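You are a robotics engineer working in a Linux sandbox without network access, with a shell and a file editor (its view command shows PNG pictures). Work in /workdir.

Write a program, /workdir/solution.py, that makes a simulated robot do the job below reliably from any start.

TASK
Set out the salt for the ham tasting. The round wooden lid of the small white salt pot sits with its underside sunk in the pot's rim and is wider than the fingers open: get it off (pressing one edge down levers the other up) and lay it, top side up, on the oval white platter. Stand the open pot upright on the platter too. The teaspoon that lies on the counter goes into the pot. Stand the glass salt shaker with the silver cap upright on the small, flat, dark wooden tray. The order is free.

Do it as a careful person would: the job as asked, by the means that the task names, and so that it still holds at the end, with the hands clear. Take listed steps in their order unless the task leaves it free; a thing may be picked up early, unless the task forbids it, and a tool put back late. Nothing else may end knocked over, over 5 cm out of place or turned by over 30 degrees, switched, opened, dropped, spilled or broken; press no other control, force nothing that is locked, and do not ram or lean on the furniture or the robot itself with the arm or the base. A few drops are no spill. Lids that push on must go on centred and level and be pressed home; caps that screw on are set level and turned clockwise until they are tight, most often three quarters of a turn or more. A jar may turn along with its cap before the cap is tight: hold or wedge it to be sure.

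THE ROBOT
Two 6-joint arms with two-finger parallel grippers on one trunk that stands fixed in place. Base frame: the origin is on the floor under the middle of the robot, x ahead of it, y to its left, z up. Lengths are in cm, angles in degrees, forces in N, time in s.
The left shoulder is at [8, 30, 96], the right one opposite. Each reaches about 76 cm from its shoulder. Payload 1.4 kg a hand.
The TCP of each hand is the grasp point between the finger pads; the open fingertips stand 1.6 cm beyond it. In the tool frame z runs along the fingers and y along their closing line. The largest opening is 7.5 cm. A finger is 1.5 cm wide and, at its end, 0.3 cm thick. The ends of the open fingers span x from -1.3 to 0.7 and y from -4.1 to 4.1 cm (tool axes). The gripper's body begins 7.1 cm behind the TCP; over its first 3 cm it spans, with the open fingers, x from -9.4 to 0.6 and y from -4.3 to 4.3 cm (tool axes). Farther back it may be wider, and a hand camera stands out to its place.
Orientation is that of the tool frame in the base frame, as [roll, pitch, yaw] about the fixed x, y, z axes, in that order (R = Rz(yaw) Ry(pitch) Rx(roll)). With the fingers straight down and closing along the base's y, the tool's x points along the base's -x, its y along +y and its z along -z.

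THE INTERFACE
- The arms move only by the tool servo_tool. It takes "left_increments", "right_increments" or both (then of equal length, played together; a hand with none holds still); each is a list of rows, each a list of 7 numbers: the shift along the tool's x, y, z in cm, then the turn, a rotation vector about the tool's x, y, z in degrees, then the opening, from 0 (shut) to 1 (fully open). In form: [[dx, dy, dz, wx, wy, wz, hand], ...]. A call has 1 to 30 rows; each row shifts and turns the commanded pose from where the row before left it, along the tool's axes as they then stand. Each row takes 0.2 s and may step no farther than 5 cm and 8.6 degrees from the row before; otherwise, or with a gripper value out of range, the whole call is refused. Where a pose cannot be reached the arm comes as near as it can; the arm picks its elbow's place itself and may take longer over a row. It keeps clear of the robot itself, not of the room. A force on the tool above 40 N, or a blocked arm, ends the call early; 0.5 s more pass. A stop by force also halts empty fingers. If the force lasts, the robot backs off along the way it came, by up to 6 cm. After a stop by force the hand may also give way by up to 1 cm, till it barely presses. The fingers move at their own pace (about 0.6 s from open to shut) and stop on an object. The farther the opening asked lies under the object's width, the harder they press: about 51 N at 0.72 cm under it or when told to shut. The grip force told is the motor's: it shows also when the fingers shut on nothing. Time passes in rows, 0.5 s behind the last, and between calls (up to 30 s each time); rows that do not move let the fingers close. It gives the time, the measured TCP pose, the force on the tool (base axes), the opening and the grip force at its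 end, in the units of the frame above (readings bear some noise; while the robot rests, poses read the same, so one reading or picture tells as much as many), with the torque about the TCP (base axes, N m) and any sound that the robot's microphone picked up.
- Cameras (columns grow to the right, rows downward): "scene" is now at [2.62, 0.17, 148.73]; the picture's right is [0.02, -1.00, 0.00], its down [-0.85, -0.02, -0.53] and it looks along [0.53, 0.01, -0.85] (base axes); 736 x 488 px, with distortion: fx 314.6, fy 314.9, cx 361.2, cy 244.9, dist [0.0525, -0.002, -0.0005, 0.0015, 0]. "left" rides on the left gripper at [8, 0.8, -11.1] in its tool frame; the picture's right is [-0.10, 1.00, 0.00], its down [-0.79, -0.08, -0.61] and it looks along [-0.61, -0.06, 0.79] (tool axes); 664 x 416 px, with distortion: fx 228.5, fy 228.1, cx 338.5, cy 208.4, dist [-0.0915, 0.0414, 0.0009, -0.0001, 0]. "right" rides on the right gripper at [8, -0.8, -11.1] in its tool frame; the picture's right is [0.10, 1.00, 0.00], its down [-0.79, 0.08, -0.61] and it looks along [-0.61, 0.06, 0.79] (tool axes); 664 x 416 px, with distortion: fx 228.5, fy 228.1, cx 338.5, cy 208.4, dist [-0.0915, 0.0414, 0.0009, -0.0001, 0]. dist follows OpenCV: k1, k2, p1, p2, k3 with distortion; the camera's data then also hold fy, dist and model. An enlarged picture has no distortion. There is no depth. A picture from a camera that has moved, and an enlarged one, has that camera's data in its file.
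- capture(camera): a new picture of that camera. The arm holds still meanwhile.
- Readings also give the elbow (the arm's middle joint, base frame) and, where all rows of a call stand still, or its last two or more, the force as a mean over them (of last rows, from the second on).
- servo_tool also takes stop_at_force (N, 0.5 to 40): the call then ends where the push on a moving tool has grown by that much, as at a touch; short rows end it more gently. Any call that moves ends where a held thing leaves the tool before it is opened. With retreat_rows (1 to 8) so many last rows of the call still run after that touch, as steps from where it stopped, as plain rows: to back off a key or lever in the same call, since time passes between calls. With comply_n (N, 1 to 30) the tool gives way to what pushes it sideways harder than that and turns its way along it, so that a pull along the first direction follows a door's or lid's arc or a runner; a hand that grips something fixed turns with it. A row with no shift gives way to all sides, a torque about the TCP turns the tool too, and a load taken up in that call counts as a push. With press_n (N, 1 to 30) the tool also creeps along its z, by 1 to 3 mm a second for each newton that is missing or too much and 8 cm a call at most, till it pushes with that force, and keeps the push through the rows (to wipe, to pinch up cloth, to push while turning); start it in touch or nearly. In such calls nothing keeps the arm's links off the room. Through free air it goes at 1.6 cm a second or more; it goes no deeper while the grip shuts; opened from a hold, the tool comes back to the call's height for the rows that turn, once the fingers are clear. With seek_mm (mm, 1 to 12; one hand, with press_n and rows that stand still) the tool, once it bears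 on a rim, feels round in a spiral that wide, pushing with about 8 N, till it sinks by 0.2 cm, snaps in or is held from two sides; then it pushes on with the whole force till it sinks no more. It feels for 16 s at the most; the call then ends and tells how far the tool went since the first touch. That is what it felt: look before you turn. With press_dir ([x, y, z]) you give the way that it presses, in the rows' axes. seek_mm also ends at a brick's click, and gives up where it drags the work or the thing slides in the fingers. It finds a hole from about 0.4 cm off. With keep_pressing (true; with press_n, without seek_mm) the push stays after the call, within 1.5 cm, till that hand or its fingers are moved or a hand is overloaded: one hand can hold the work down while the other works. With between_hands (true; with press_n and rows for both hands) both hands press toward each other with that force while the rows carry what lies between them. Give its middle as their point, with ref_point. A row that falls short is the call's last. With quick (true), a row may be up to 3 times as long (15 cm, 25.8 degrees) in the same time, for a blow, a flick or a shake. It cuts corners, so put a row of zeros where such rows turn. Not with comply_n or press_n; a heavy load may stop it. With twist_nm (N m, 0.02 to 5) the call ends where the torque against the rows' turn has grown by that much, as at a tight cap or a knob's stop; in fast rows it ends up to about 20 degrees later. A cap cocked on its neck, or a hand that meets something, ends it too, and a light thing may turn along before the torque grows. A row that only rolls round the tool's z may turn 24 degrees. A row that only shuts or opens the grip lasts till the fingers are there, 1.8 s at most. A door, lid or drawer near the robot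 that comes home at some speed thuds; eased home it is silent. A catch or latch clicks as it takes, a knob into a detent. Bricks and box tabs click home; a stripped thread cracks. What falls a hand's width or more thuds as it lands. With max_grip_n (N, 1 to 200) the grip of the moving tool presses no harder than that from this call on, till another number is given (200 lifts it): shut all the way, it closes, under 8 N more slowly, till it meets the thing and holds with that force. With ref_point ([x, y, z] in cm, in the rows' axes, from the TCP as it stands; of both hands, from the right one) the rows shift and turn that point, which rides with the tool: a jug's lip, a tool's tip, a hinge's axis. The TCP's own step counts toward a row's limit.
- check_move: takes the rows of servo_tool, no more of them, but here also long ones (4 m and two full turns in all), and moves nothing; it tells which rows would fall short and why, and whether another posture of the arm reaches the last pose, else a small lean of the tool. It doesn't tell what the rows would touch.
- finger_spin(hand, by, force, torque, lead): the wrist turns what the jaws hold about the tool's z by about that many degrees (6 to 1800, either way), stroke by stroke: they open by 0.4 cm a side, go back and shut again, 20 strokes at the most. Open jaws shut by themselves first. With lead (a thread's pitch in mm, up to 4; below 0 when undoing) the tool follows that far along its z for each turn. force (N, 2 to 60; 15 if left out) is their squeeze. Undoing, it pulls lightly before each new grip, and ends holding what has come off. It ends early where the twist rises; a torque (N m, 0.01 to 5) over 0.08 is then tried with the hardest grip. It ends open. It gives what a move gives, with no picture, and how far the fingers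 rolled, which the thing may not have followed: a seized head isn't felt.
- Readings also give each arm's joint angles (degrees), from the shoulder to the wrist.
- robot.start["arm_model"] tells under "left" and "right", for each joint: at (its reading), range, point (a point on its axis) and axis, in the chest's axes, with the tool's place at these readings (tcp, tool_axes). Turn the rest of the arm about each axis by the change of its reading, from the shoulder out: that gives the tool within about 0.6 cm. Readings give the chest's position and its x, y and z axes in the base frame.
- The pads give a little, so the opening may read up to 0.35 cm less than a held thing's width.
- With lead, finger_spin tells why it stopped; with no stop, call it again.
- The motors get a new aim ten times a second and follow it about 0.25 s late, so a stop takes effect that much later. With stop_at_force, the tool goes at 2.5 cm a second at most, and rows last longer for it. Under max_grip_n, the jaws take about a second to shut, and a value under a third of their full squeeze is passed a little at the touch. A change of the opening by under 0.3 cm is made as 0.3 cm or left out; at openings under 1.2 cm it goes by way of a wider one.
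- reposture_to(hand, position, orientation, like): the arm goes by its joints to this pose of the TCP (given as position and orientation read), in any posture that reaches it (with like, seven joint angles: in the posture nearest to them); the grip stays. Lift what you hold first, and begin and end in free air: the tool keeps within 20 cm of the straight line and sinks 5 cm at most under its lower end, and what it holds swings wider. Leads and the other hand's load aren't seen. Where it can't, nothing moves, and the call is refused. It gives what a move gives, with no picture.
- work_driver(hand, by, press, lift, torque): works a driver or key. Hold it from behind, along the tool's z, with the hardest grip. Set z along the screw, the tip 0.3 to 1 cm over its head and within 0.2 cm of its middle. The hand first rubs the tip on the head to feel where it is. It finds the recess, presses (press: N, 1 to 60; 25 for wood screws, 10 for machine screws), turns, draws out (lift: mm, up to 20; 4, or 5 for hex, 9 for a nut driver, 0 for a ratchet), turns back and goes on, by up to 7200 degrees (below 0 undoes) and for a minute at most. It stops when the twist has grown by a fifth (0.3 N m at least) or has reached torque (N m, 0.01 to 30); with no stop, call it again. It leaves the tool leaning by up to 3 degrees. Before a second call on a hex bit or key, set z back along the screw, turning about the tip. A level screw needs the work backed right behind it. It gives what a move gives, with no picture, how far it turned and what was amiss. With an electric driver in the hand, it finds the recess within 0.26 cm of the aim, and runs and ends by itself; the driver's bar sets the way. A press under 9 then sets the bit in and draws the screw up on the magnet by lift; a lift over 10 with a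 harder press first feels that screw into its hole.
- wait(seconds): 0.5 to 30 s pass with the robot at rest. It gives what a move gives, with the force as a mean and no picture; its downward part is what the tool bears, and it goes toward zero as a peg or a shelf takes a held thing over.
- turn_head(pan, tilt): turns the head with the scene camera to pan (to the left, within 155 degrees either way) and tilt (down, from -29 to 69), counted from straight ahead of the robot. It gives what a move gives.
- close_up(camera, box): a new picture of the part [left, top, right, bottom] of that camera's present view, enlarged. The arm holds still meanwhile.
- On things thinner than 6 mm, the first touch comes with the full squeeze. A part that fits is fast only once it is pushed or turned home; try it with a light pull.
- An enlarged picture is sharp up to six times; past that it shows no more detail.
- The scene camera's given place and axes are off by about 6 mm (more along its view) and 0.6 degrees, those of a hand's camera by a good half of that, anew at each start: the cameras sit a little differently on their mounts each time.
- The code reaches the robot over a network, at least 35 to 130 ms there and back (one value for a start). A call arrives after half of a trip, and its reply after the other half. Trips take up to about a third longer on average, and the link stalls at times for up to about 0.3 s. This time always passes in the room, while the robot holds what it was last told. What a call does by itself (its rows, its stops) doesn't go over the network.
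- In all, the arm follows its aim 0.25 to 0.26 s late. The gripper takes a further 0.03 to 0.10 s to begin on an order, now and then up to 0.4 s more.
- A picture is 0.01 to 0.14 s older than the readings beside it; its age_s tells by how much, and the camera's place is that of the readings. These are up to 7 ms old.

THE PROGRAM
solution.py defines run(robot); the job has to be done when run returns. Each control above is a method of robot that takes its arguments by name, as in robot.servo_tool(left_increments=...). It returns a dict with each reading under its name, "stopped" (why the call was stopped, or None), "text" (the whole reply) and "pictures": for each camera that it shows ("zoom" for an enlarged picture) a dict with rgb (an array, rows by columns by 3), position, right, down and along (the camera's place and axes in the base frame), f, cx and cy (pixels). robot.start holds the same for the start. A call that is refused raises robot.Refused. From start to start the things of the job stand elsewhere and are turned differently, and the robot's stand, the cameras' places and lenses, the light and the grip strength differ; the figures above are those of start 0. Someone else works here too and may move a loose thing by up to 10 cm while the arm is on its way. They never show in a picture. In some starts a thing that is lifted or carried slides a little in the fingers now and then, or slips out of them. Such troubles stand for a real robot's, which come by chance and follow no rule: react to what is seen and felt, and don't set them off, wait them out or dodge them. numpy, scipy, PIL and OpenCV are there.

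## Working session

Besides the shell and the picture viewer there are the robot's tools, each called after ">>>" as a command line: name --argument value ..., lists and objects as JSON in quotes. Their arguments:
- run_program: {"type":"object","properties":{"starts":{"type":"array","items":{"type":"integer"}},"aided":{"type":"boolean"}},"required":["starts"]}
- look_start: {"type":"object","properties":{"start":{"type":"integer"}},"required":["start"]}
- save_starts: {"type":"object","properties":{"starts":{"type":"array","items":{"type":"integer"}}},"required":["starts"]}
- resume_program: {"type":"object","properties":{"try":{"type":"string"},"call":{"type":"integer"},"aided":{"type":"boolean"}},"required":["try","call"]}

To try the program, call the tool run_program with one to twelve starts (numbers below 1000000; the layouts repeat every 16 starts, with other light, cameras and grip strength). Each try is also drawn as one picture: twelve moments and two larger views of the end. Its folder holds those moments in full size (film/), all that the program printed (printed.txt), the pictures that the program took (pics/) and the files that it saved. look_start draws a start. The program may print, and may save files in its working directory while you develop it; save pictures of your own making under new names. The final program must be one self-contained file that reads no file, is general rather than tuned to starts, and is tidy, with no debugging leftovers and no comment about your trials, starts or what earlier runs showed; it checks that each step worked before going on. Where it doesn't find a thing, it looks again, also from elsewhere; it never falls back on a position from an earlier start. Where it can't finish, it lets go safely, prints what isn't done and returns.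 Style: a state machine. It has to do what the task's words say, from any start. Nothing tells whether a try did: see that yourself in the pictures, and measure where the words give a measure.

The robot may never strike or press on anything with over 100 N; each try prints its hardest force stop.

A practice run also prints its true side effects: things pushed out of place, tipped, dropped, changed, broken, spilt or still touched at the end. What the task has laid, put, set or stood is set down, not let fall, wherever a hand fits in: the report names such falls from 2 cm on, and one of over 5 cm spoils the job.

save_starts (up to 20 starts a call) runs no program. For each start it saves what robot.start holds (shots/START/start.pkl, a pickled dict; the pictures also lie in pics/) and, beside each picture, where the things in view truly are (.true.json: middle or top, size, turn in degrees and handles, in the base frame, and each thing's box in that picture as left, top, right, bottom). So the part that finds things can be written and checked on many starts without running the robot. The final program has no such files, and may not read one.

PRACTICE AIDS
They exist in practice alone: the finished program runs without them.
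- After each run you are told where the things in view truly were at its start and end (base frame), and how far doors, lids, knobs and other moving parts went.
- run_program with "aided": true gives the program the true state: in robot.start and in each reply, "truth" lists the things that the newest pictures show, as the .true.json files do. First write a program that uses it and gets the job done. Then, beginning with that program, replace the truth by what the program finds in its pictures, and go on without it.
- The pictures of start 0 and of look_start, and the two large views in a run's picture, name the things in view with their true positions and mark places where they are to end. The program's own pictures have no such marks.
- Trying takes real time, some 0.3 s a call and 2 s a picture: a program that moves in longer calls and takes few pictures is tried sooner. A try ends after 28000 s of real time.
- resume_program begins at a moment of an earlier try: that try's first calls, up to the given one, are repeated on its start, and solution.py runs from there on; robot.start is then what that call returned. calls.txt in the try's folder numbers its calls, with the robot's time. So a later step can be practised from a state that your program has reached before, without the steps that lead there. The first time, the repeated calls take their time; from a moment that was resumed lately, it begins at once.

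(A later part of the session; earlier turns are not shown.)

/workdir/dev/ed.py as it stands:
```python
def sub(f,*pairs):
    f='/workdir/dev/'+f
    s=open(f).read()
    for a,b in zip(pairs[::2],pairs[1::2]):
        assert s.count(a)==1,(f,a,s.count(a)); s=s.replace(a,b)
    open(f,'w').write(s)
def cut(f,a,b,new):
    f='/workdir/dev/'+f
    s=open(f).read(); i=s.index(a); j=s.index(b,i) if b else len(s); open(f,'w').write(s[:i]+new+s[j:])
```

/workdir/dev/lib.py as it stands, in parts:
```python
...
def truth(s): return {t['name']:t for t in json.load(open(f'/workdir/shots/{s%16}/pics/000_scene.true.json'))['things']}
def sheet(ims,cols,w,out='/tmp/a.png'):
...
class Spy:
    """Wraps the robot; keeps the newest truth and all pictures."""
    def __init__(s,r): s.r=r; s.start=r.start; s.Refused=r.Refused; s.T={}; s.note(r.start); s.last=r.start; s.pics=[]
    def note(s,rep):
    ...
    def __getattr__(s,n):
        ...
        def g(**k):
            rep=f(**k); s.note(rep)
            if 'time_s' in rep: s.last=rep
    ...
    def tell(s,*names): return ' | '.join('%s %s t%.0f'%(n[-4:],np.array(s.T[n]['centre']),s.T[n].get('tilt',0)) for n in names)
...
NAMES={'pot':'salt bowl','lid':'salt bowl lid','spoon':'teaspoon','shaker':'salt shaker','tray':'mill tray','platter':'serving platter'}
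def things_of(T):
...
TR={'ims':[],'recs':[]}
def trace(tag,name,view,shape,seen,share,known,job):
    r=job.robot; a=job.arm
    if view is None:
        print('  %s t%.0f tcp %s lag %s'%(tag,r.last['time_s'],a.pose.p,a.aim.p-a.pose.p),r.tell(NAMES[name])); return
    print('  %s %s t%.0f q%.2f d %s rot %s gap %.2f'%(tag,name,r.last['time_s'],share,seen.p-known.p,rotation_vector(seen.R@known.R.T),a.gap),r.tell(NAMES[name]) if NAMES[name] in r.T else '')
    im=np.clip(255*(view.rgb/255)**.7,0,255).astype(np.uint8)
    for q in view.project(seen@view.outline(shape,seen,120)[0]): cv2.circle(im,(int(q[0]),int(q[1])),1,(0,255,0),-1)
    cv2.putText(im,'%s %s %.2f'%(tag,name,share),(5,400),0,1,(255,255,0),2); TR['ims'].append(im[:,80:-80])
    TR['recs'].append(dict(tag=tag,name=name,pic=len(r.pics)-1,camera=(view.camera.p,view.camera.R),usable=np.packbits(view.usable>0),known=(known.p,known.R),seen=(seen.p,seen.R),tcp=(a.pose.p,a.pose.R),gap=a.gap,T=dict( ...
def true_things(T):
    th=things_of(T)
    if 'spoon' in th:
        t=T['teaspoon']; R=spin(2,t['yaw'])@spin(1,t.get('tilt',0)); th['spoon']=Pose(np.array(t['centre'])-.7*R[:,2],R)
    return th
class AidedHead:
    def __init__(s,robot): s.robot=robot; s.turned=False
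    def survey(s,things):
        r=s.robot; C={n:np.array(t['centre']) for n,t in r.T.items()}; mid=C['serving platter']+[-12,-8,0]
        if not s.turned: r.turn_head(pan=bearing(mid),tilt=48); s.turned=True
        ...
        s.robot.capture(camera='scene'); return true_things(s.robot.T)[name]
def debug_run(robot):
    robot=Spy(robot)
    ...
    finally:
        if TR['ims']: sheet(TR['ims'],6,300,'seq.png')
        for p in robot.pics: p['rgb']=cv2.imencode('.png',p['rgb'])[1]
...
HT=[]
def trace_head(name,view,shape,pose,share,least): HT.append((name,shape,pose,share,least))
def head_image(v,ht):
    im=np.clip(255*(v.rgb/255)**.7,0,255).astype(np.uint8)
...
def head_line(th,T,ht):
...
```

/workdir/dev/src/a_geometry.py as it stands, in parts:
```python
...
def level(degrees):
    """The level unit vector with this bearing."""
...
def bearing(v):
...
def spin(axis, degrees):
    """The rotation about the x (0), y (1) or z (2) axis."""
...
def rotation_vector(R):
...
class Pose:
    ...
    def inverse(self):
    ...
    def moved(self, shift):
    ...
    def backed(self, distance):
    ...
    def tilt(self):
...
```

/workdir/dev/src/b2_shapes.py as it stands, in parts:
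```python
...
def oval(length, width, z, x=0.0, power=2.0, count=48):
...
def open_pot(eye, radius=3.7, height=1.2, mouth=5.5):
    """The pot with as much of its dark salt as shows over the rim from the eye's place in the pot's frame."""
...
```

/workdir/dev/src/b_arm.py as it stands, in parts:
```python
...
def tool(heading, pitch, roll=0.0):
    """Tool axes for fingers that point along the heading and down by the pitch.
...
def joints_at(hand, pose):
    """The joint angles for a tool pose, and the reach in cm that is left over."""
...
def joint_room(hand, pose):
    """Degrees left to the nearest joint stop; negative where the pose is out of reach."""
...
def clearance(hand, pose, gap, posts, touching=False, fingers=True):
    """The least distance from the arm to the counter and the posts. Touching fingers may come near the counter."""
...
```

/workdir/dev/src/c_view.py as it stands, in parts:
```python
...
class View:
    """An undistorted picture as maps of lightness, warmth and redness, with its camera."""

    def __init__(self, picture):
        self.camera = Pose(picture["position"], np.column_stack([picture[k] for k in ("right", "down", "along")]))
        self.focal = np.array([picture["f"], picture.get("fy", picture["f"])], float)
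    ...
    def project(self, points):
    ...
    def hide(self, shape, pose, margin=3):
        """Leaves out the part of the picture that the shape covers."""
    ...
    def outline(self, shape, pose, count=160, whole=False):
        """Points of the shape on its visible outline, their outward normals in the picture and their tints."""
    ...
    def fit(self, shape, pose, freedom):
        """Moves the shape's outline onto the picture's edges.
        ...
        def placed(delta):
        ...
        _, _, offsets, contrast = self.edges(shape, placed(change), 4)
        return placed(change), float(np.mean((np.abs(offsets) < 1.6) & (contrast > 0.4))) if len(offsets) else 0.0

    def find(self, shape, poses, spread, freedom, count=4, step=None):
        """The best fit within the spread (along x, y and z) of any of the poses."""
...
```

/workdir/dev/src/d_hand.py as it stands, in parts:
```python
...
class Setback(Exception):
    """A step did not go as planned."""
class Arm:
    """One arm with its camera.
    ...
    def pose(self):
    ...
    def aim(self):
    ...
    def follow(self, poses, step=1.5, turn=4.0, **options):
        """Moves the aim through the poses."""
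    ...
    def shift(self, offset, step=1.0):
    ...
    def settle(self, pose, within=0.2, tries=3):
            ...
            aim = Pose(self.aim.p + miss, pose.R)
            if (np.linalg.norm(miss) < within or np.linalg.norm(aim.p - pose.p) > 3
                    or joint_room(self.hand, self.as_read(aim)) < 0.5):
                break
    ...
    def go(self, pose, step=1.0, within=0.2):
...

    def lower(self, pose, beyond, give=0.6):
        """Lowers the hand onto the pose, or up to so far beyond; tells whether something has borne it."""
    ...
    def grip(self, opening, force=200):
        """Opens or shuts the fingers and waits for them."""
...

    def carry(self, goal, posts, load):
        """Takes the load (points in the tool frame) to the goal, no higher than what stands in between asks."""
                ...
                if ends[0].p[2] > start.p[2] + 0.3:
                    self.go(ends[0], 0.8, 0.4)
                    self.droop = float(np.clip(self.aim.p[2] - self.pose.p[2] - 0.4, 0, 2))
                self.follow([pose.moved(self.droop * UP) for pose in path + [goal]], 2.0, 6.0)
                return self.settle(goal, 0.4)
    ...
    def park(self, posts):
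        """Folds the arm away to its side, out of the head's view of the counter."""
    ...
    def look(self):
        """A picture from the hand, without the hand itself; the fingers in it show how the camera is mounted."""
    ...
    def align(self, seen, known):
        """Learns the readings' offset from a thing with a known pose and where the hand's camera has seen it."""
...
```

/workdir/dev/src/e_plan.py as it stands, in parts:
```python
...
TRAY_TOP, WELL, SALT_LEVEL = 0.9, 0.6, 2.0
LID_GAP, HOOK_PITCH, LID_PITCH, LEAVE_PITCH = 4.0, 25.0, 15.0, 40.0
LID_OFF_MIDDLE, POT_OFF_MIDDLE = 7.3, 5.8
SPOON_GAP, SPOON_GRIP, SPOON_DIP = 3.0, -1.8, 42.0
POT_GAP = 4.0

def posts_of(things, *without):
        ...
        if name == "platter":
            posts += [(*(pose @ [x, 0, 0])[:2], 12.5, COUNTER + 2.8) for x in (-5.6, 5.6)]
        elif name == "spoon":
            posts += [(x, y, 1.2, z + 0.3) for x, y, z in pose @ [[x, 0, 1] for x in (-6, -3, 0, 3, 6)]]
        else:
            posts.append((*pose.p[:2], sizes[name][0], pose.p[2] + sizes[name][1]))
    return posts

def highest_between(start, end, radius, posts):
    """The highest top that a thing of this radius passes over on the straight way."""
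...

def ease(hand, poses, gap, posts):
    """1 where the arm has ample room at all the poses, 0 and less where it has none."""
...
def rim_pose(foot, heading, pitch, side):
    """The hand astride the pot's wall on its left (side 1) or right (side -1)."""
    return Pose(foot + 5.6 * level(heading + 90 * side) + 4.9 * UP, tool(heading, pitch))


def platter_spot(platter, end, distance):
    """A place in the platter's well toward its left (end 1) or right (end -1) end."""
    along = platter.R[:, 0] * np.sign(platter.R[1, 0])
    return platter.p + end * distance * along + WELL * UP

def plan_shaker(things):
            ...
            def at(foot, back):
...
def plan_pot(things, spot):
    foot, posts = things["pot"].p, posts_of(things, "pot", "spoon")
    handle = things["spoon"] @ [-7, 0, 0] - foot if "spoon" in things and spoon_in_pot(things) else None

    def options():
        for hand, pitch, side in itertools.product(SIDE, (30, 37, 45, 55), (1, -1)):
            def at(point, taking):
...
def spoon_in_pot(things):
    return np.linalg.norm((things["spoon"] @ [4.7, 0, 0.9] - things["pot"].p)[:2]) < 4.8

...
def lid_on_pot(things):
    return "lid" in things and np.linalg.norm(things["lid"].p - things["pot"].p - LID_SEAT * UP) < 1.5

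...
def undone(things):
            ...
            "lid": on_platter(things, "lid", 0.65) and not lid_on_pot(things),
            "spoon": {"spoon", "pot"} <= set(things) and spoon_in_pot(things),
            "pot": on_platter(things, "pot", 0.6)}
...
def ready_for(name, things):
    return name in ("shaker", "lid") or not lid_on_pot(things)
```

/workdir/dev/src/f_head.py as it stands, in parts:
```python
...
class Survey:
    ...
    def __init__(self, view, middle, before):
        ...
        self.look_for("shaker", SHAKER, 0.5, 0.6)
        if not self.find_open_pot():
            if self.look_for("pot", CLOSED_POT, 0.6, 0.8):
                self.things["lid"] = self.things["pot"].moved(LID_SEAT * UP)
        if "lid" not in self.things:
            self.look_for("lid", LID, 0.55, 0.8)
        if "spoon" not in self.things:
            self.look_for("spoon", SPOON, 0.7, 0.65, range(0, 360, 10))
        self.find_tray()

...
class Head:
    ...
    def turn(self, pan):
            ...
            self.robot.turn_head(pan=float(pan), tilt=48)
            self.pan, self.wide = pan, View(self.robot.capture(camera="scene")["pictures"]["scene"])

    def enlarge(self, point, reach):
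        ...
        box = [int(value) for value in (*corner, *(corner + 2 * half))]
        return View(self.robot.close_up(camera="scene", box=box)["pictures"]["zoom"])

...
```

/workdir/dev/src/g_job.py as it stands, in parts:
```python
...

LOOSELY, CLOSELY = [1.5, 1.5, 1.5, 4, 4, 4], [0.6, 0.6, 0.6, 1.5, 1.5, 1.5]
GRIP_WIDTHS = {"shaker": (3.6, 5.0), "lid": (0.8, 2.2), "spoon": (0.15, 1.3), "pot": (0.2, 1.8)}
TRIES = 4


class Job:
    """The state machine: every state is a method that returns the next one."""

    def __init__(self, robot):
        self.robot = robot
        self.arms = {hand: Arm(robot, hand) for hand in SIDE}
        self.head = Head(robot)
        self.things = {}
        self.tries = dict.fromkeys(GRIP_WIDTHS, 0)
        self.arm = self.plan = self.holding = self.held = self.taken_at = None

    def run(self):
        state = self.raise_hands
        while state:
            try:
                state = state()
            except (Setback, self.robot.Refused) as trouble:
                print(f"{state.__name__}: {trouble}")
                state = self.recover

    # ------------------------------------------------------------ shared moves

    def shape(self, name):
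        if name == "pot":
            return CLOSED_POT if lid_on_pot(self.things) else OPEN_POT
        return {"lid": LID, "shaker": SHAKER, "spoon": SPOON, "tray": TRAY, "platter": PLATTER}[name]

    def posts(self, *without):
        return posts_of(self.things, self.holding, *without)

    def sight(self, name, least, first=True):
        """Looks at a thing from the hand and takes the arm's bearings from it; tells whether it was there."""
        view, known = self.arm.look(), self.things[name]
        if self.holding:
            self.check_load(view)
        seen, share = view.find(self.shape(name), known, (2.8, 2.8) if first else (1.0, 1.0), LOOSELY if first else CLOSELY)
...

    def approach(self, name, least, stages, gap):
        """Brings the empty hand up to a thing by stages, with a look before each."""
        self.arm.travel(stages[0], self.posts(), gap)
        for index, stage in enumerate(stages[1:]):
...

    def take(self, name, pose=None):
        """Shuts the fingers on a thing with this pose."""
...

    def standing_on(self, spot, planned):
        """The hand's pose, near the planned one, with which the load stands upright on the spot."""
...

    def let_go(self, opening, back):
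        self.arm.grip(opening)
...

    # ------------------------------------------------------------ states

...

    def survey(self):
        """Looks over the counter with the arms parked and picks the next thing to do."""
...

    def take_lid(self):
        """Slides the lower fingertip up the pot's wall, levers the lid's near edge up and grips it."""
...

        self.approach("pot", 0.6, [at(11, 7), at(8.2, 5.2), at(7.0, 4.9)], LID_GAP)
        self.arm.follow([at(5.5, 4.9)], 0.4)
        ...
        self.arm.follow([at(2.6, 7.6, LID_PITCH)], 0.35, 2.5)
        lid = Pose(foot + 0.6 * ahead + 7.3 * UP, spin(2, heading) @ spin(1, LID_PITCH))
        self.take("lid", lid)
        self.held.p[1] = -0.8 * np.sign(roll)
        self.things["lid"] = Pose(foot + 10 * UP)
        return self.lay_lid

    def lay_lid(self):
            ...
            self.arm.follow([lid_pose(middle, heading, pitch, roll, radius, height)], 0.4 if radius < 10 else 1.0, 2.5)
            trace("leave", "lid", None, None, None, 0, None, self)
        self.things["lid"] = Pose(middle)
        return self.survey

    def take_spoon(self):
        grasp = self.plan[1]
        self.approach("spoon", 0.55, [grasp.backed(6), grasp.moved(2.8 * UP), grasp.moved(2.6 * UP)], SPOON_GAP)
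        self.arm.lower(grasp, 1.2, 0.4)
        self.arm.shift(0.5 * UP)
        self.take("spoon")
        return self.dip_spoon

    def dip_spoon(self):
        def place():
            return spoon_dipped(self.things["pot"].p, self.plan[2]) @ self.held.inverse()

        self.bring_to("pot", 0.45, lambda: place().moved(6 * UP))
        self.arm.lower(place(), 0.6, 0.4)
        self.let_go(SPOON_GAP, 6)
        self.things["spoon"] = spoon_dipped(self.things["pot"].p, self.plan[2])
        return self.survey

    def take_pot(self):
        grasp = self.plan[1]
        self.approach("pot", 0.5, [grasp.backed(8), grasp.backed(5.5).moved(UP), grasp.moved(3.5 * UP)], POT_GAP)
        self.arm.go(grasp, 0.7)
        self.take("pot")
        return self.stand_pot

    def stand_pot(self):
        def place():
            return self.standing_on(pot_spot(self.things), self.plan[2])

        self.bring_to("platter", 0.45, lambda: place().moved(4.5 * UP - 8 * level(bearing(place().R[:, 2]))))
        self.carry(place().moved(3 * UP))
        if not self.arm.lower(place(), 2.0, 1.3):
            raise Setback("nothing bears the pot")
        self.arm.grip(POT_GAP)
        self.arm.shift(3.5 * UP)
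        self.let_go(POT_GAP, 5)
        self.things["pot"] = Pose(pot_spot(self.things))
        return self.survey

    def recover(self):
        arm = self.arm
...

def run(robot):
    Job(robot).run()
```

View /tmp/a.png

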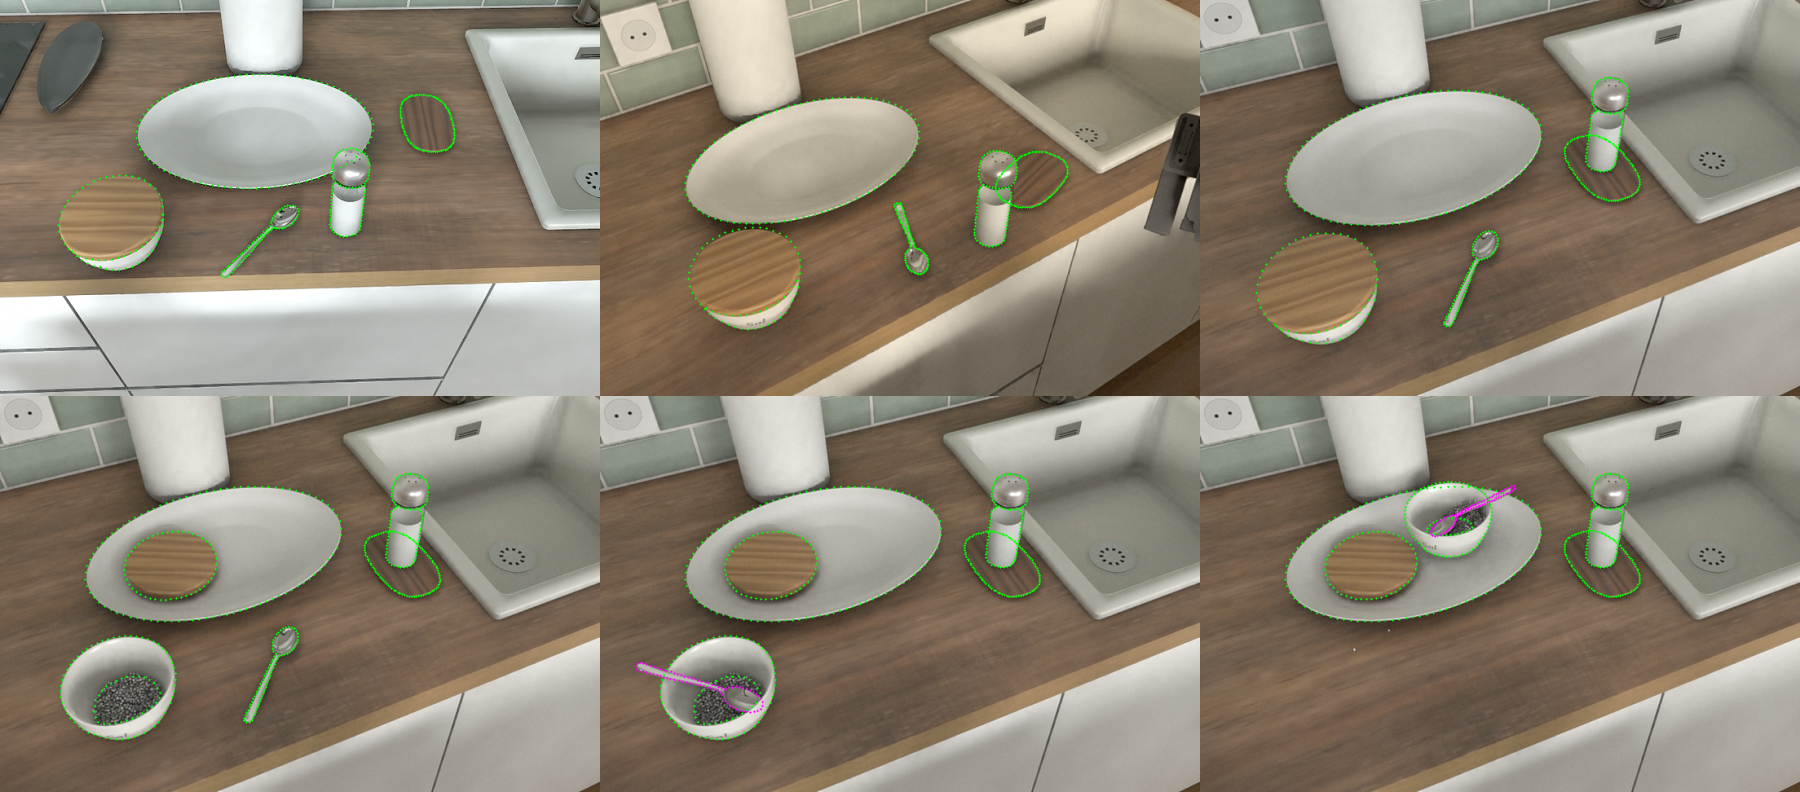

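```bash
cd /workdir/dev; python - <<'E'
from ed import *
sub('src/c_view.py','def __init__(self, picture):\n','def __init__(self, picture, needed=15):\n        self.needed = needed\n',
'''return placed(change), float(np.mean((np.abs(offsets) < 1.6) & (contrast > 0.4))) if len(offsets) else 0.0''',
'''return placed(change), np.sum((np.abs(offsets) < 1.6) & (contrast > 0.4)) / max(len(offsets), self.needed)''',
'''    """An undistorted picture as maps of lightness, warmth and redness, with its camera."""''',
'''    """An undistorted picture as maps of lightness, warmth and redness, with its camera.

    Of an outline's 160 points, so many are needed in view for a fit to count in full.
    """''')
sub('src/f_head.py','["pictures"]["scene"])','["pictures"]["scene"], 100)','["pictures"]["zoom"])','["pictures"]["zoom"], 100)',
'''        if not self.find_open_pot():
            if self.look_for("pot", CLOSED_POT, 0.6, 0.8):
                self.things["lid"] = self.things["pot"].moved(LID_SEAT * UP)
        if "lid" not in self.things:
            self.look_for("lid", LID, 0.55, 0.8)
        if "spoon" not in self.things:
            self.look_for("spoon", SPOON, 0.7, 0.65, range(0, 360, 10))
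''','''        if not self.find_open_pot() and self.look_for("pot", CLOSED_POT, 0.6, 0.8):
            self.things["lid"] = self.things["pot"].moved(LID_SEAT * UP)
        else:
            self.look_for("lid", LID, 0.55, 0.8)
        self.look_for("spoon", SPOON, 0.75, 0.65, range(0, 360, 10))
''')
cut('src/e_plan.py','def highest_between','def ease','')
sub('src/e_plan.py','''            posts += [(*(pose @ [x, 0, 0])[:2], 12.5, COUNTER + 2.8) for x in (-5.6, 5.6)]
''','''            posts += [(x, y, 1.8, z) for x, y, z in pose @ oval(32.6, 21.4, 2.7, count=32)]
            posts += [(x, y, 9.0, z) for x, y, z in pose @ [[-5.5, 0, 1.3], [5.5, 0, 1.3]]]
''','''        elif name == "spoon":
''','''        elif name == "spoon":
            if "pot" in without and spoon_in_pot(things):
                continue
''',
'''    return Pose(foot + 5.6 * level(heading + 90 * side) + 4.9 * UP, tool(heading, pitch))''',
'''    return Pose(foot, spin(2, heading)) @ Pose([0.5, 5.45 * side, 3.8], spin(0, -WALL_LEAN * side) @ tool(0, pitch))''',
'POT_GAP = 4.0','POT_GAP, WALL_LEAN = 3.6, 8.0',
'(30, 37, 45, 55), (1, -1)','(32, 36, 41, 47, 55), (1, -1)',
'posts_of(things, "pot", "spoon")\n    handle = things["spoon"] @ [-7, 0, 0] - foot if "spoon" in things and spoon_in_pot(things) else None','posts_of(things, "pot")\n    handle = things["spoon"] @ [-7, 0, 0] - foot if spoon_in_pot(things) else None',
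'''    return np.linalg.norm((things["spoon"] @ [4.7, 0, 0.9] - things["pot"].p)[:2]) < 4.8''',
'''    return {"spoon", "pot"} <= set(things) and np.linalg.norm((things["spoon"] @ [4.7, 0, 0.9] - things["pot"].p)[:2]) < 4.8''',
'''{"spoon", "pot"} <= set(things) and spoon_in_pot(things),''','spoon_in_pot(things),',
'return "lid" in things and np','return {"lid", "pot"} <= set(things) and np',
'''    return name in ("shaker", "lid") or not lid_on_pot(things)''',
'''    """Whether all that the step needs has been found and the steps before it are done."""
    needed = {"shaker": {"tray"}, "lid": {"pot", "platter"}, "spoon": {"pot"}, "pot": {"lid", "platter"}}[name]
    return needed | {name} <= set(things) and (name == "shaker" or lid_on_pot(things) == (name == "lid"))''')
sub('src/d_hand.py','np.linalg.norm(aim.p - pose.p) > 3\n','np.linalg.norm(aim.p - pose.p) > 4.5\n','- 0.4, 0, 2))','- 0.4, 0, 3.5))',
'def carry(self, goal, posts, load):','def carry(self, goal, posts, load, step):','path + [goal]], 2.0, 6.0)','path + [goal]], step, 3 * step)')
cut('src/g_job.py','LOOSELY, CLOSELY','    def approach','''LOOSELY, CLOSELY = [1.5, 1.5, 1.5, 4, 4, 4], [0.6, 0.6, 0.6, 1.5, 1.5, 1.5]
GRIP_WIDTHS = {"shaker": (3.6, 5.0), "lid": (0.8, 2.2), "spoon": (0.15, 1.3), "pot": (0.2, 1.8)}
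OPENINGS = {"shaker": FULL_GAP, "lid": LID_GAP, "spoon": SPOON_GAP, "pot": POT_GAP}
TRIES = 5


class Job:
    """The state machine: every state is a method that returns the next one."""

    def __init__(self, robot):
        self.robot = robot
        self.arms = {hand: Arm(robot, hand) for hand in SIDE}
        self.head = Head(robot)
        self.things = {}
        self.tries = dict.fromkeys(OPENINGS, 0)
        self.task = self.arm = self.plan = self.holding = self.held = self.taken_at = None

    def run(self):
        fallbacks = {self.raise_hands: self.survey, self.put_back: self.set_down, self.set_down: self.withdraw,
                     self.withdraw: self.park, self.park: self.survey, self.survey: self.report}
        state = self.raise_hands
        while state:
            try:
                state = state()
            except (Setback, self.robot.Refused) as trouble:
                print(f"{state.__name__}: {trouble}")
                trace("setback", self.task, None, None, None, 0, None, self)
                state = fallbacks.get(state, self.put_back)

    # ------------------------------------------------------------ shared moves

    def shape(self, name, eye):
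        if name == "pot":
            return CLOSED_POT if lid_on_pot(self.things) else open_pot(eye)
        return {"lid": LID, "shaker": SHAKER, "spoon": STEEL_SPOON if self.holding else SPOON, "tray": TRAY,
                "platter": PLATTER}[name]

    def posts(self, *without):
        return posts_of(self.things, self.holding, *without)

    def sight(self, name, least, first=True):
        """Looks at a thing from the hand and takes the arm's bearings from it; tells whether it was there."""
        view, known = self.arm.look(), self.things[name]
        if self.holding:
            self.check_load(view)
        shape = self.shape(name, known.inverse() @ view.camera.p)
        seen, share = view.find(shape, [known], [2.8 if first else 1.0] * 3, LOOSELY if first else CLOSELY)
        trace("sight", name, view, shape, seen, share, known, self)
        if share >= least:
            self.arm.align(seen, known)
        return share >= least

''')
cut('src/g_job.py','    def take(self','    def standing_on','''    def take(self, pose=None):
        """Shuts the fingers on the thing, which has this pose, and lifts it."""
        self.arm.grip(0)
        self.holding, self.taken_at = self.task, self.arm.reading
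        self.held = self.arm.pose.inverse() @ (pose or self.things[self.task])
        self.check_grip()
        self.arm.lift(2.0)
        self.check_load(self.arm.look())

    def check_grip(self):
        narrowest, widest = GRIP_WIDTHS[self.holding]
        if not narrowest < self.arm.gap < widest:
            raise Setback(f"the {self.holding} is not in the fingers")

    def load(self):
        """The shape of what the hand holds, in the tool frame."""
        return [(self.held @ points, tint) for points, tint in self.shape(self.holding, np.zeros(3))]

    def check_load(self, view):
        """Sees how the load sits in the fingers, and leaves it out of the view."""
        self.check_grip()
        camera, view.camera = view.camera, self.arm.pose.inverse() @ view.camera
        turns = [Pose([0, 0, 0], spin(1, angle)) for angle in (-16, -8, 8, 16)]
        slid, share = view.fit(self.load(), ORIGIN, [0.4, 0.2, 0.4, 3, 5, 3])
        if share < 0.6:
            other, better = view.find(self.load(), [ORIGIN] + turns, (1.2, 0, 1.2), [0.4, 0.2, 0.4, 3, 5, 3], 3)
            if better > share + 0.15:
                slid, share = other, better
        trace("held", self.holding, view, self.load(), slid, share, ORIGIN, self)
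        if share > 0.45:
            self.held = slid @ self.held
        view.hide(self.load(), ORIGIN)
        view.camera = camera

    def carry(self, goal):
        points = np.vstack([points[::3] for points, _ in self.load()])
        self.arm.carry(goal, self.posts(), points, 1.0 if self.holding == "pot" else 1.8)
        self.check_grip()

    def bring_to(self, name, least, lookout):
        """Carries the load to where the hand sees the thing that is to take it; finds that anew if it has moved."""
        self.carry(lookout())
        if not self.sight(name, least):
            self.carry(Pose(self.taken_at.p - self.arm.offset + 3 * UP, self.taken_at.R))
            found = self.head.survey(self.things, [name])
            if name not in found:
                raise Setback(f"the {name} is not to be seen")
            self.things[name] = found[name]
            self.carry(lookout())
            self.sight(name, least)

''')
cut('src/g_job.py','    def let_go','    # ------------------------------------------------------------ states','''    def let_go(self):
        self.arm.grip(OPENINGS[self.task])
        if self.holding:
            self.things[self.holding], self.holding = self.arm.pose @ self.held, None

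''')
cut('src/g_job.py','    def survey(self)','    def take_lid','''    def park(self):
        self.arm.park(self.posts())
        return self.survey

    def survey(self):
        """Looks over the counter and picks the next thing to do."""
        self.things = self.head.survey(self.things)
        trace("survey", None, None, None, None, 0, None, self)
        steps = {"shaker": (plan_shaker, self.take_shaker), "lid": (plan_lid, self.take_lid),
                 "spoon": (plan_spoon, self.take_spoon), "pot": (plan_pot_move, self.take_pot)}
        for name in undone(self.things):
            if self.tries[name] < TRIES and ready_for(name, self.things):
                planner, state = steps[name]
                self.plan = planner(self.things)[1]
                if self.plan:
                    self.task, self.arm = name, self.arms[self.plan[0]]
                    self.tries[name] += 1
                    return state
        return self.report

    def report(self):
        left = undone(self.things).values()
        print("Not done: " + "; ".join(left) if left else "The salt is set out.")

    def take_shaker(self):
        grasp = self.plan[1]
        self.approach("shaker", 0.4, [grasp.backed(9), grasp.backed(4), grasp])
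        self.take()
        return self.stand_shaker

    def stand_shaker(self):
        def place():
            return self.standing_on(self.things["tray"].p + TRAY_TOP * UP, self.plan[2])

        self.bring_to("tray", 0.45, lambda: place().moved(2.2 * UP - 4 * level(bearing(place().R[:, 2]))))
        if not self.arm.lower(place(), 1.8):
            raise Setback("nothing bears the shaker")
        self.arm.shift(0.4 * UP)
        return self.withdraw

''')
sub('src/g_job.py','def approach(self, name, least, stages, gap):','def approach(self, name, least, stages):','self.posts(), gap)','self.posts(), OPENINGS[self.task])',
'at(7.0, 4.9)], LID_GAP)','at(7.0, 4.9)])',
'''        lid = Pose(foot + 0.6 * ahead + 7.3 * UP, spin(2, heading) @ spin(1, LID_PITCH))
        self.take("lid", lid)
        self.held.p[1] = -0.8 * np.sign(roll)
        self.things["lid"] = Pose(foot + 10 * UP)
''','''        self.take(Pose(foot + 0.6 * ahead + 7.3 * UP, spin(2, heading) @ spin(1, LID_PITCH)))
''',
'''        self.held = self.arm.pose.inverse() @ (pose or self.things[self.task])
''','''        self.held = self.arm.pose.inverse() @ (pose or self.things[self.task])
        if self.task == "lid":
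            self.held.p[1] = -0.8 * np.sign(self.held.R[1, 2])
''',
'''        self.things["lid"] = Pose(middle)
        return self.survey''','''        self.things["lid"] = Pose(middle)
        return self.park''',
'''            trace("leave", "lid", None, None, None, 0, None, self)
''','')
cut('src/g_job.py','    def take_spoon','def run(robot)','''    def take_spoon(self):
        grasp = self.plan[1]
        self.approach("spoon", 0.55, [grasp.backed(6), grasp.moved(2.8 * UP), grasp.moved(2.6 * UP)])
        self.arm.lower(grasp, 1.2, 0.4)
        self.arm.shift(0.5 * UP)
        self.take()
        return self.dip_spoon

    def dip_spoon(self):
        heading = self.plan[2]

        def place():
            return spoon_dipped(self.things["pot"].p, heading) @ self.held.inverse()

        self.bring_to("pot", 0.45, lambda: place().moved(6 * UP + 2 * level(bearing(place().R[:, 0] * -1))))
        self.arm.lower(place(), 0.6, 0.4)
        return self.withdraw

    def take_pot(self):
        grasp = self.plan[1]
        self.approach("pot", 0.5, [grasp.backed(9).moved(UP), grasp.backed(6).moved(2 * UP), grasp.moved(4.6 * UP)])
        self.arm.go(grasp.moved(2.2 * UP), 0.7, 0.3)
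        self.arm.go(grasp, 0.5, 0.3)
        self.take()
        return self.stand_pot

    def stand_pot(self):
        def place():
            return self.standing_on(pot_spot(self.things), self.plan[2])

        self.bring_to("platter", 0.45, lambda: place().moved(4 * UP - 8 * level(bearing(place().R[:, 2]))))
        self.carry(place().moved(3 * UP))
        if not self.arm.lower(place(), 2.0, 1.3):
            raise Setback("nothing bears the pot")
        return self.withdraw

    def put_back(self):
        """After a setback, returns a thing that is still held to where it was taken."""
        if not self.holding or self.arm.gap < GRIP_WIDTHS[self.holding][0]:
            return self.withdraw
        origin = Pose(self.taken_at.p - self.arm.offset, self.taken_at.R @ self.arm.skew.T)
        self.carry(origin.moved(2.6 * UP))
        self.arm.lower(origin, 1.5)
        return self.withdraw

    def set_down(self):
        """Lowers a thing that cannot be put back until something bears it."""
        if self.arm.gap > GRIP_WIDTHS[self.holding][0]:
            self.arm.lower(self.arm.pose.moved(-2.6 * UP), 15)
        return self.withdraw

    def withdraw(self):
        """Opens the fingers and takes them off the thing."""
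        self.let_go()
        ahead = self.arm.aim.R[:, 2]
        clear = self.arm.aim.moved({"lid": -5 * level(bearing(ahead)), "pot": 4.6 * UP}.get(self.task, -3 * ahead))
        self.arm.follow([clear, clear.backed(6 if self.task == "shaker" else 4)], 1.0)
        return self.park


''')
sub('src/g_job.py','place().moved(6 * UP + 2 * level(bearing(place().R[:, 0] * -1)))','place().moved(6 * UP + 3 * level(heading))')
sub('src/d_hand.py','    def lower(self','''    def lift(self, height):
        """Raises the hand with a load that it has just taken, and learns how far that makes it droop."""
        self.go(self.pose.moved(height * UP), 0.6, 0.5)
        self.droop = float(np.clip(self.aim.p[2] - self.pose.p[2] - 0.4, 0, 3.5))

    def lower(self''',
'''                    self.go(ends[0], 0.8, 0.4)
                    self.droop = float(np.clip(self.aim.p[2] - self.pose.p[2] - 0.4, 0, 3.5))
''','''                    self.lift(ends[0].p[2] - start.p[2])
''','Raises the hand with a load that it has just taken, and learns','Raises the hand with its load, and learns')
cut('lib.py','def trace(tag','def true_things','''def trace(tag,name,view,shape,seen,share,known,job):
    r=job.robot; a=job.arm; t=r.last['time_s']; has=bool(r.T)
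    if tag=='survey':
        print('survey t%.0f c%d'%(t,r.n),head_line(job.things,r.T,HT)); v=HV[-1]
        if has: print('     ',r.tell(*[m for m in NAMES.values() if m in r.T]))
        TR['ims'].append(head_image(v,HT)[:,66:-66]); HT.clear(); TR['recs'].append(dict(tag='survey',pic=len(r.pics)-1,T=dict(r.T))); return
    if view is None:
        if a: print('  %s t%.0f c%d tcp %s lag %s gap %.2f'%(tag,t,r.n,a.pose.p,a.aim.p-a.pose.p,a.gap),r.tell(NAMES[name]) if has else '')
        return
    if tag=='held':
        b=a.pose@seen@job.held; mid=b@[0,0,{'shaker':6.1,'lid':.8,'spoon':.7,'pot':3}[name]]
        print('  held %s t%.0f c%d q%.2f d %s rot %s gap %.2f -> %s t%.0f'%(name,t,r.n,share,seen.p,rotation_vector(seen.R).round(),a.gap,mid.round(1),b.tilt()),r.tell(NAMES[name]) if has else '')
    else: print('  %s %s t%.0f c%d q%.2f d %s rot %s gap %.2f'%(tag,name,t,r.n,share,seen.p-known.p,rotation_vector(seen.R@known.R.T).round(),a.gap),r.tell(NAMES[name]) if NAMES[name] in r.T else '')
    im=np.clip(255*(view.rgb/255)**.7,0,255).astype(np.uint8)
    for q in view.project(seen@view.outline(shape,seen,120)[0]): cv2.circle(im,(int(q[0]),int(q[1])),1,(0,255,0),-1)
    cv2.putText(im,'%s %s %.2f'%(tag[0],name,share),(85,400),0,1,(255,255,0),2); TR['ims'].append(im[:,80:-80])
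    TR['recs'].append(dict(tag=tag,name=name,pic=len(r.pics)-1,camera=(view.camera.p,view.camera.R),usable=np.packbits(view.usable>0),known=(known.p,known.R),seen=(seen.p,seen.R),share=share,tcp=(a.pose.p,a.pose.R),gap=a.gap,T=dict(r.T),held=(job.held.p,job.held.R) if job.holding else None,shape=shape))
''')
cut('lib.py','class AidedHead','def debug_run','')
sub('lib.py',"HT=[]\ndef trace_head(name,view,shape,pose,share,least): HT.append((name,shape,pose,share,least))","HT=[];HV=[None]\ndef trace_head(name,view,shape,pose,share,least): HT.append((name,shape,pose,share,least)); HV[0]=view",
"s.last=r.start; s.pics=[]","s.last=r.start; s.pics=[]; s.n=0","rep=f(**k); s.note(rep)","rep=f(**k); s.note(rep); s.n+=1\n            if rep.get('sound'): print('  sound c%d'%s.n,rep['sound'])",
"sheet(TR['ims'],6,300,'seq.png')","sheet(TR['ims'],7,270,'seq.png')")
E
cat > p2.py <<'E'
from lib import *
import time
for s in range(16):
    th=things_of(truth(s))
    t=time.time(); m,(h,g,p)=plan_shaker(th); o='%2d sh %.2f %s q5 %.0f'%(s,m,h[0],joints_at(h,g)[0][4])
    th['shaker']=Pose(th['tray'].p+.9*UP)
    m,c=plan_lid(th); o+=' | lid %.2f %s'%(m,(c[0][0],c[1],round(c[2]),round(c[3]),c[4]))
    th['lid']=Pose(platter_spot(th['platter'],c[4],7.3)); end=c[4]
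    m,c=plan_spoon(th); o+=' | spoon %.2f %s tilt %.0f hd %d'%(m,c[0][0],180-c[1].tilt(),c[2]) if c else ' NO SPOON'
    if c: th['spoon']=spoon_dipped(th['pot'].p,c[2])
    m,c=plan_pot_move(th); o+=' | pot %.2f %s pitch %.0f room %.0f cl %.1f'%(m,c[0][0],c[1].tilt()-90,joint_room(c[0],c[2].moved(4*UP)),clearance(c[0],c[2],POT_GAP,posts_of(th,'pot'),True)) if c else ' NO POT'
    print(o,'%.1fs'%(time.time()-t))
E
python p2.py
```

```text
 0 sh 1.00 r q5 -0 | lid 0.94 ('l', 90, -3, -23, -1) | spoon 0.67 l tilt 16 hd 260 | pot 0.02 l pitch 41 room 2 cl 0.8 0.8s
 1 sh 1.00 r q5 0 | lid 1.09 ('l', 90, 6, -17, -1) | spoon 0.70 l tilt 12 hd 180 | pot 0.29 l pitch 41 room 7 cl 1.8 0.7s
 2 sh 1.00 r q5 -0 | lid 1.02 ('l', -90, -20, -34, -1) | spoon 0.62 r tilt 23 hd 240 | pot 0.38 l pitch 46 room 9 cl 1.5 1.0s
 3 sh 1.00 r q5 -0 | lid 0.90 ('r', 90, 38, 21, 1) | spoon -0.01 r tilt 26 hd 300 | pot 0.13 r pitch 41 room 4 cl 1.0 0.7s
 4 sh 1.00 r q5 -0 | lid 1.00 ('l', 90, -23, -9, 1) | spoon 0.64 l tilt 16 hd 80 | pot 0.31 r pitch 41 room 14 cl 1.8 0.9s
 5 sh 1.00 r q5 -0 | lid 1.07 ('l', 90, 3, -20, -1) | spoon 0.66 l tilt 20 hd 180 | pot 0.35 l pitch 46 room 9 cl 1.7 0.6s
 6 sh 1.00 r q5 -0 | lid 0.99 ('l', 90, -24, -10, 1) | spoon 0.62 r tilt 23 hd 240 | pot 0.31 r pitch 41 room 13 cl 1.8 0.8s
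 7 sh 0.94 r q5 -0 | lid 1.06 ('l', 90, -12, -30, -1) | spoon 0.43 l tilt 16 hd 240 | pot 0.35 l pitch 46 room 12 cl 1.7 0.9s
 8 sh 1.00 r q5 0 | lid 1.02 ('r', 90, 39, 21, 1) | spoon 0.62 r tilt 12 hd 220 | pot 0.35 r pitch 46 room 15 cl 1.7 0.8s
 9 sh 1.00 r q5 0 | lid 1.03 ('l', 90, -7, -36, -1) | spoon 0.90 r tilt 20 hd 220 | pot 0.43 l pitch 46 room 14 cl 1.7 1.0s
10 sh 1.00 r q5 -0 | lid 0.98 ('r', 90, 22, 8, 1) | spoon 0.90 r tilt 20 hd 200 | pot 0.12 r pitch 41 room 7 cl 0.9 0.7s
11 sh 1.00 r q5 -0 | lid 1.02 ('r', 90, 34, 17, 1) | spoon 0.32 r tilt 12 hd 140 | pot 0.29 r pitch 41 room 7 cl 1.8 0.7s
12 sh 0.94 r q5 -0 | lid 0.96 ('l', 90, -2, -22, -1) | spoon 0.67 l tilt 16 hd 100 | pot 0.05 l pitch 41 room 3 cl 1.0 0.7s
13 sh 1.00 r q5 0 | lid 0.76 ('r', 90, 42, 25, 1) | spoon -0.06 l tilt 23 hd 80 | pot -0.14 r pitch 36 room 7 cl 1.9 0.8s
14 sh 1.00 r q5 0 | lid 1.02 ('r', 90, 33, 17, 1) | spoon 0.45 r tilt 12 hd 140 | pot 0.29 r pitch 41 room 7 cl 1.7 0.7s
15 sh 1.00 r q5 -0 | lid 1.06 ('l', 90, 4, -19, -1) | spoon 0.66 l tilt 16 hd 100 | pot 0.14 l pitch 41 room 6 cl 1.0 0.7s
```

```bash
cd /workdir/dev; python - <<'E'
from ed import *
sub('src/e_plan.py','''def platter_spot(platter, end, distance):
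    """A place in the platter's well toward its left (end 1) or right (end -1) end."""
    along = platter.R[:, 0] * np.sign(platter.R[1, 0])
    return platter.p + end * distance * along + WELL * UP''','''def platter_spot(platter, end, offset):
    """A place in the platter's well, offset toward its left (end 1) or right (end -1) end and toward the robot."""
    return platter @ (np.sign(platter.R[1, 0]) * np.array([end * offset[0], offset[1], 0])) + WELL * UP''',
'LID_OFF_MIDDLE, POT_OFF_MIDDLE = 7.3, 5.8','LID_OFF_MIDDLE, POT_OFF_MIDDLE = (7.5, 0.0), (5.5, 1.5)')
sub('p2.py','c[4],7.3)','c[4],LID_OFF_MIDDLE)')
E
python p2.py | cut -d'|' -f4; python -c "
from lib import *
P=things_of(truth(0))['platter']; print(P.p,platter_spot(P,1,POT_OFF_MIDDLE))"
cat > ../solution.py <<'E'
import sys; sys.path.insert(0,'/workdir/dev')
import lib
run=lib.debug_run
E
```

```text
 pot 0.31 l pitch 41 room 8 cl 1.8 0.8s
 pot 0.31 l pitch 41 room 12 cl 1.8 0.7s
 pot 0.45 l pitch 46 room 13 cl 1.7 1.0s
 pot 0.15 r pitch 41 room 9 cl 1.0 0.7s
 pot 0.41 r pitch 41 room 18 cl 1.8 0.9s
 pot 0.39 l pitch 41 room 13 cl 1.4 0.7s
 pot 0.39 r pitch 41 room 8 cl 1.4 0.7s
 pot 0.45 l pitch 46 room 15 cl 1.7 0.9s
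 pot 0.44 r pitch 46 room 9 cl 1.4 0.8s
 pot 0.45 l pitch 46 room 18 cl 1.7 1.0s
 pot 0.22 r pitch 41 room 4 cl 1.2 0.8s
 pot 0.31 r pitch 41 room 12 cl 1.8 0.7s
 pot 0.16 l pitch 41 room 8 cl 1.0 0.7s
 pot 0.18 r pitch 41 room 4 cl 1.4 0.8s
 pot 0.31 r pitch 41 room 12 cl 1.8 0.7s
 pot 0.14 l pitch 41 room 11 cl 1.0 0.7s
[69.5 10.6 90. ] [68.  16.1 90.6]
```

>>> run_program --starts '[32,33]' --aided true

```text
start 32: the program ran to its end; ended at 292 s after 166 calls; force stops 0; side effects: none; picture: runs/018_start32/film.png
truly, at the start (base frame, cm): salt bowl lid middle [50.0, 27.6, 96.4], turned -90.0 degrees; serving platter middle [69.5, 10.6, 91.4], turned -90.0 degrees; teaspoon middle [44.4, 5.5, 90.7], turned -119.0 degrees; salt bowl middle [50.0, 27.6, 93.0], turned -90.0 degrees; salt shaker middle [44.8, -12.3, 96.1], turned -1.0 degrees; mill tray middle [50.5, -24.0, 90.4], turned 7.0 degrees; salt shaker cap middle [44.8, -12.3, 102.6], turned -1.0 degrees
truly, at the end (base frame, cm): salt bowl lid middle [68.9, 3.2, 91.7], turned -110.0 degrees; serving platter middle [69.5, 10.6, 91.4], turned -90.0 degrees; teaspoon middle [69.8, 17.0, 95.5], turned -136.0 degrees; salt bowl middle [68.1, 15.1, 93.6], turned -121.0 degrees; salt shaker middle [51.7, -24.0, 97.0], turned -19.0 degrees; mill tray middle [50.5, -24.0, 90.4], turned 7.0 degrees; hob four zone key middle [45.8, 63.8, 90.6], slid to -0.0 (shut 0.0, open 0.2); hob three zone key middle [45.8, 67.8, 90.6], slid to -0.0 (shut 0.0, open 0.2); hob two zone key middle [45.8, 71.8, 90.6], slid to -0.0 (shut 0.0, open 0.2); salt shaker cap middle [51.7, -24.0, 103.5], turned -19.0 degrees; hob one zone key middle [45.8, 75.8, 90.6], slid to -0.0 (shut 0.0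, open 0.2)
truly, parts that move: hob four zone key slides from 0 (shut) to 2 (open) mm: -0 at the start, -0 to -0 on the way, -0 at the end; hob three zone key slides from 0 (shut) to 2 (open) mm: -0 at the start, -0 to -0 on the way, -0 at the end; hob two zone key slides from 0 (shut) to 2 (open) mm: -0 at the start, -0 to -0 on the way, -0 at the end; hob one zone key slides from 0 (shut) to 2 (open) mm: -0 at the start, -0 to -0 on the way, -0 at the end; linen top drawer slides from 0 (shut) to 410 (open) mm: 0 at the start, 0 to 0 on the way, 0 at the end

start 33: the program ran to its end; ended at 357 s after 210 calls; force stops 0; side effects: none; picture: runs/018_start33/film.png
truly, at the start (base frame, cm): salt bowl lid middle [50.0, 34.8, 96.4], turned -90.0 degrees; serving platter middle [69.5, 17.8, 91.4], turned -90.0 degrees; teaspoon middle [46.4, 15.5, 90.7], turned 93.0 degrees; salt bowl middle [50.0, 34.8, 93.0], turned -90.0 degrees; salt shaker middle [47.8, 3.4, 96.1], turned 53.0 degrees; mill tray middle [49.4, -15.9, 90.4], turned -46.0 degrees; hob four zone key middle [45.8, 73.8, 90.6], slid to -0.0 (shut 0.0, open 0.2); hob three zone key middle [45.8, 77.8, 90.6], slid to -0.0 (shut 0.0, open 0.2); hob two zone key middle [45.8, 81.8, 90.6], slid to -0.0 (shut 0.0, open 0.2); hob one zone key middle [45.8, 85.8, 90.6], slid to -0.0 (shut 0.0, open 0.2); hob plus key middle [45.8, 91.8, 90.6], slid to -0.0 (shut 0.0, open 0.2); salt shaker cap middle [47.8, 3.4, 102.6], turned 53.0 degrees
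truly, at the end (base frame, cm): salt bowl lid middle [69.0, 11.0, 91.7], turned -110.0 degrees; serving platter middle [69.4, 17.9, 91.4], turned -89.0 degrees; teaspoon middle [71.0, 22.0, 95.4], turned 128.0 degrees; salt bowl middle [69.4, 24.1, 93.6], turned -142.0 degrees; salt shaker middle [49.9, -15.8, 97.0], turned 32.0 degrees; mill tray middle [49.4, -15.9, 90.4], turned -46.0 degrees; hob four zone key middle [45.8, 73.8, 90.6], slid to -0.0 (shut 0.0, open 0.2); hob three zone key middle [45.8, 77.8, 90.6], slid to -0.0 (shut 0.0, open 0.2)
truly, parts that move: hob four zone key slides from 0 (shut) to 2 (open) mm: -0 at the start, -0 to -0 on the way, -0 at the end; hob three zone key slides from 0 (shut) to 2 (open) mm: -0 at the start, -0 to -0 on the way, -0 at the end; hob two zone key slides from 0 (shut) to 2 (open) mm: -0 at the start, -0 to -0 on the way, -0 at the end; hob one zone key slides from 0 (shut) to 2 (open) mm: -0 at the start, -0 to -0 on the way, -0 at the end; hob plus key slides from 0 (shut) to 2 (open) mm: -0 at the start, -0 to -0 on the way, -0 at the end; linen top drawer slides from 0 (shut) to 410 (open) mm: 0 at the start, 0 to 0 on the way, 0 at the end
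```

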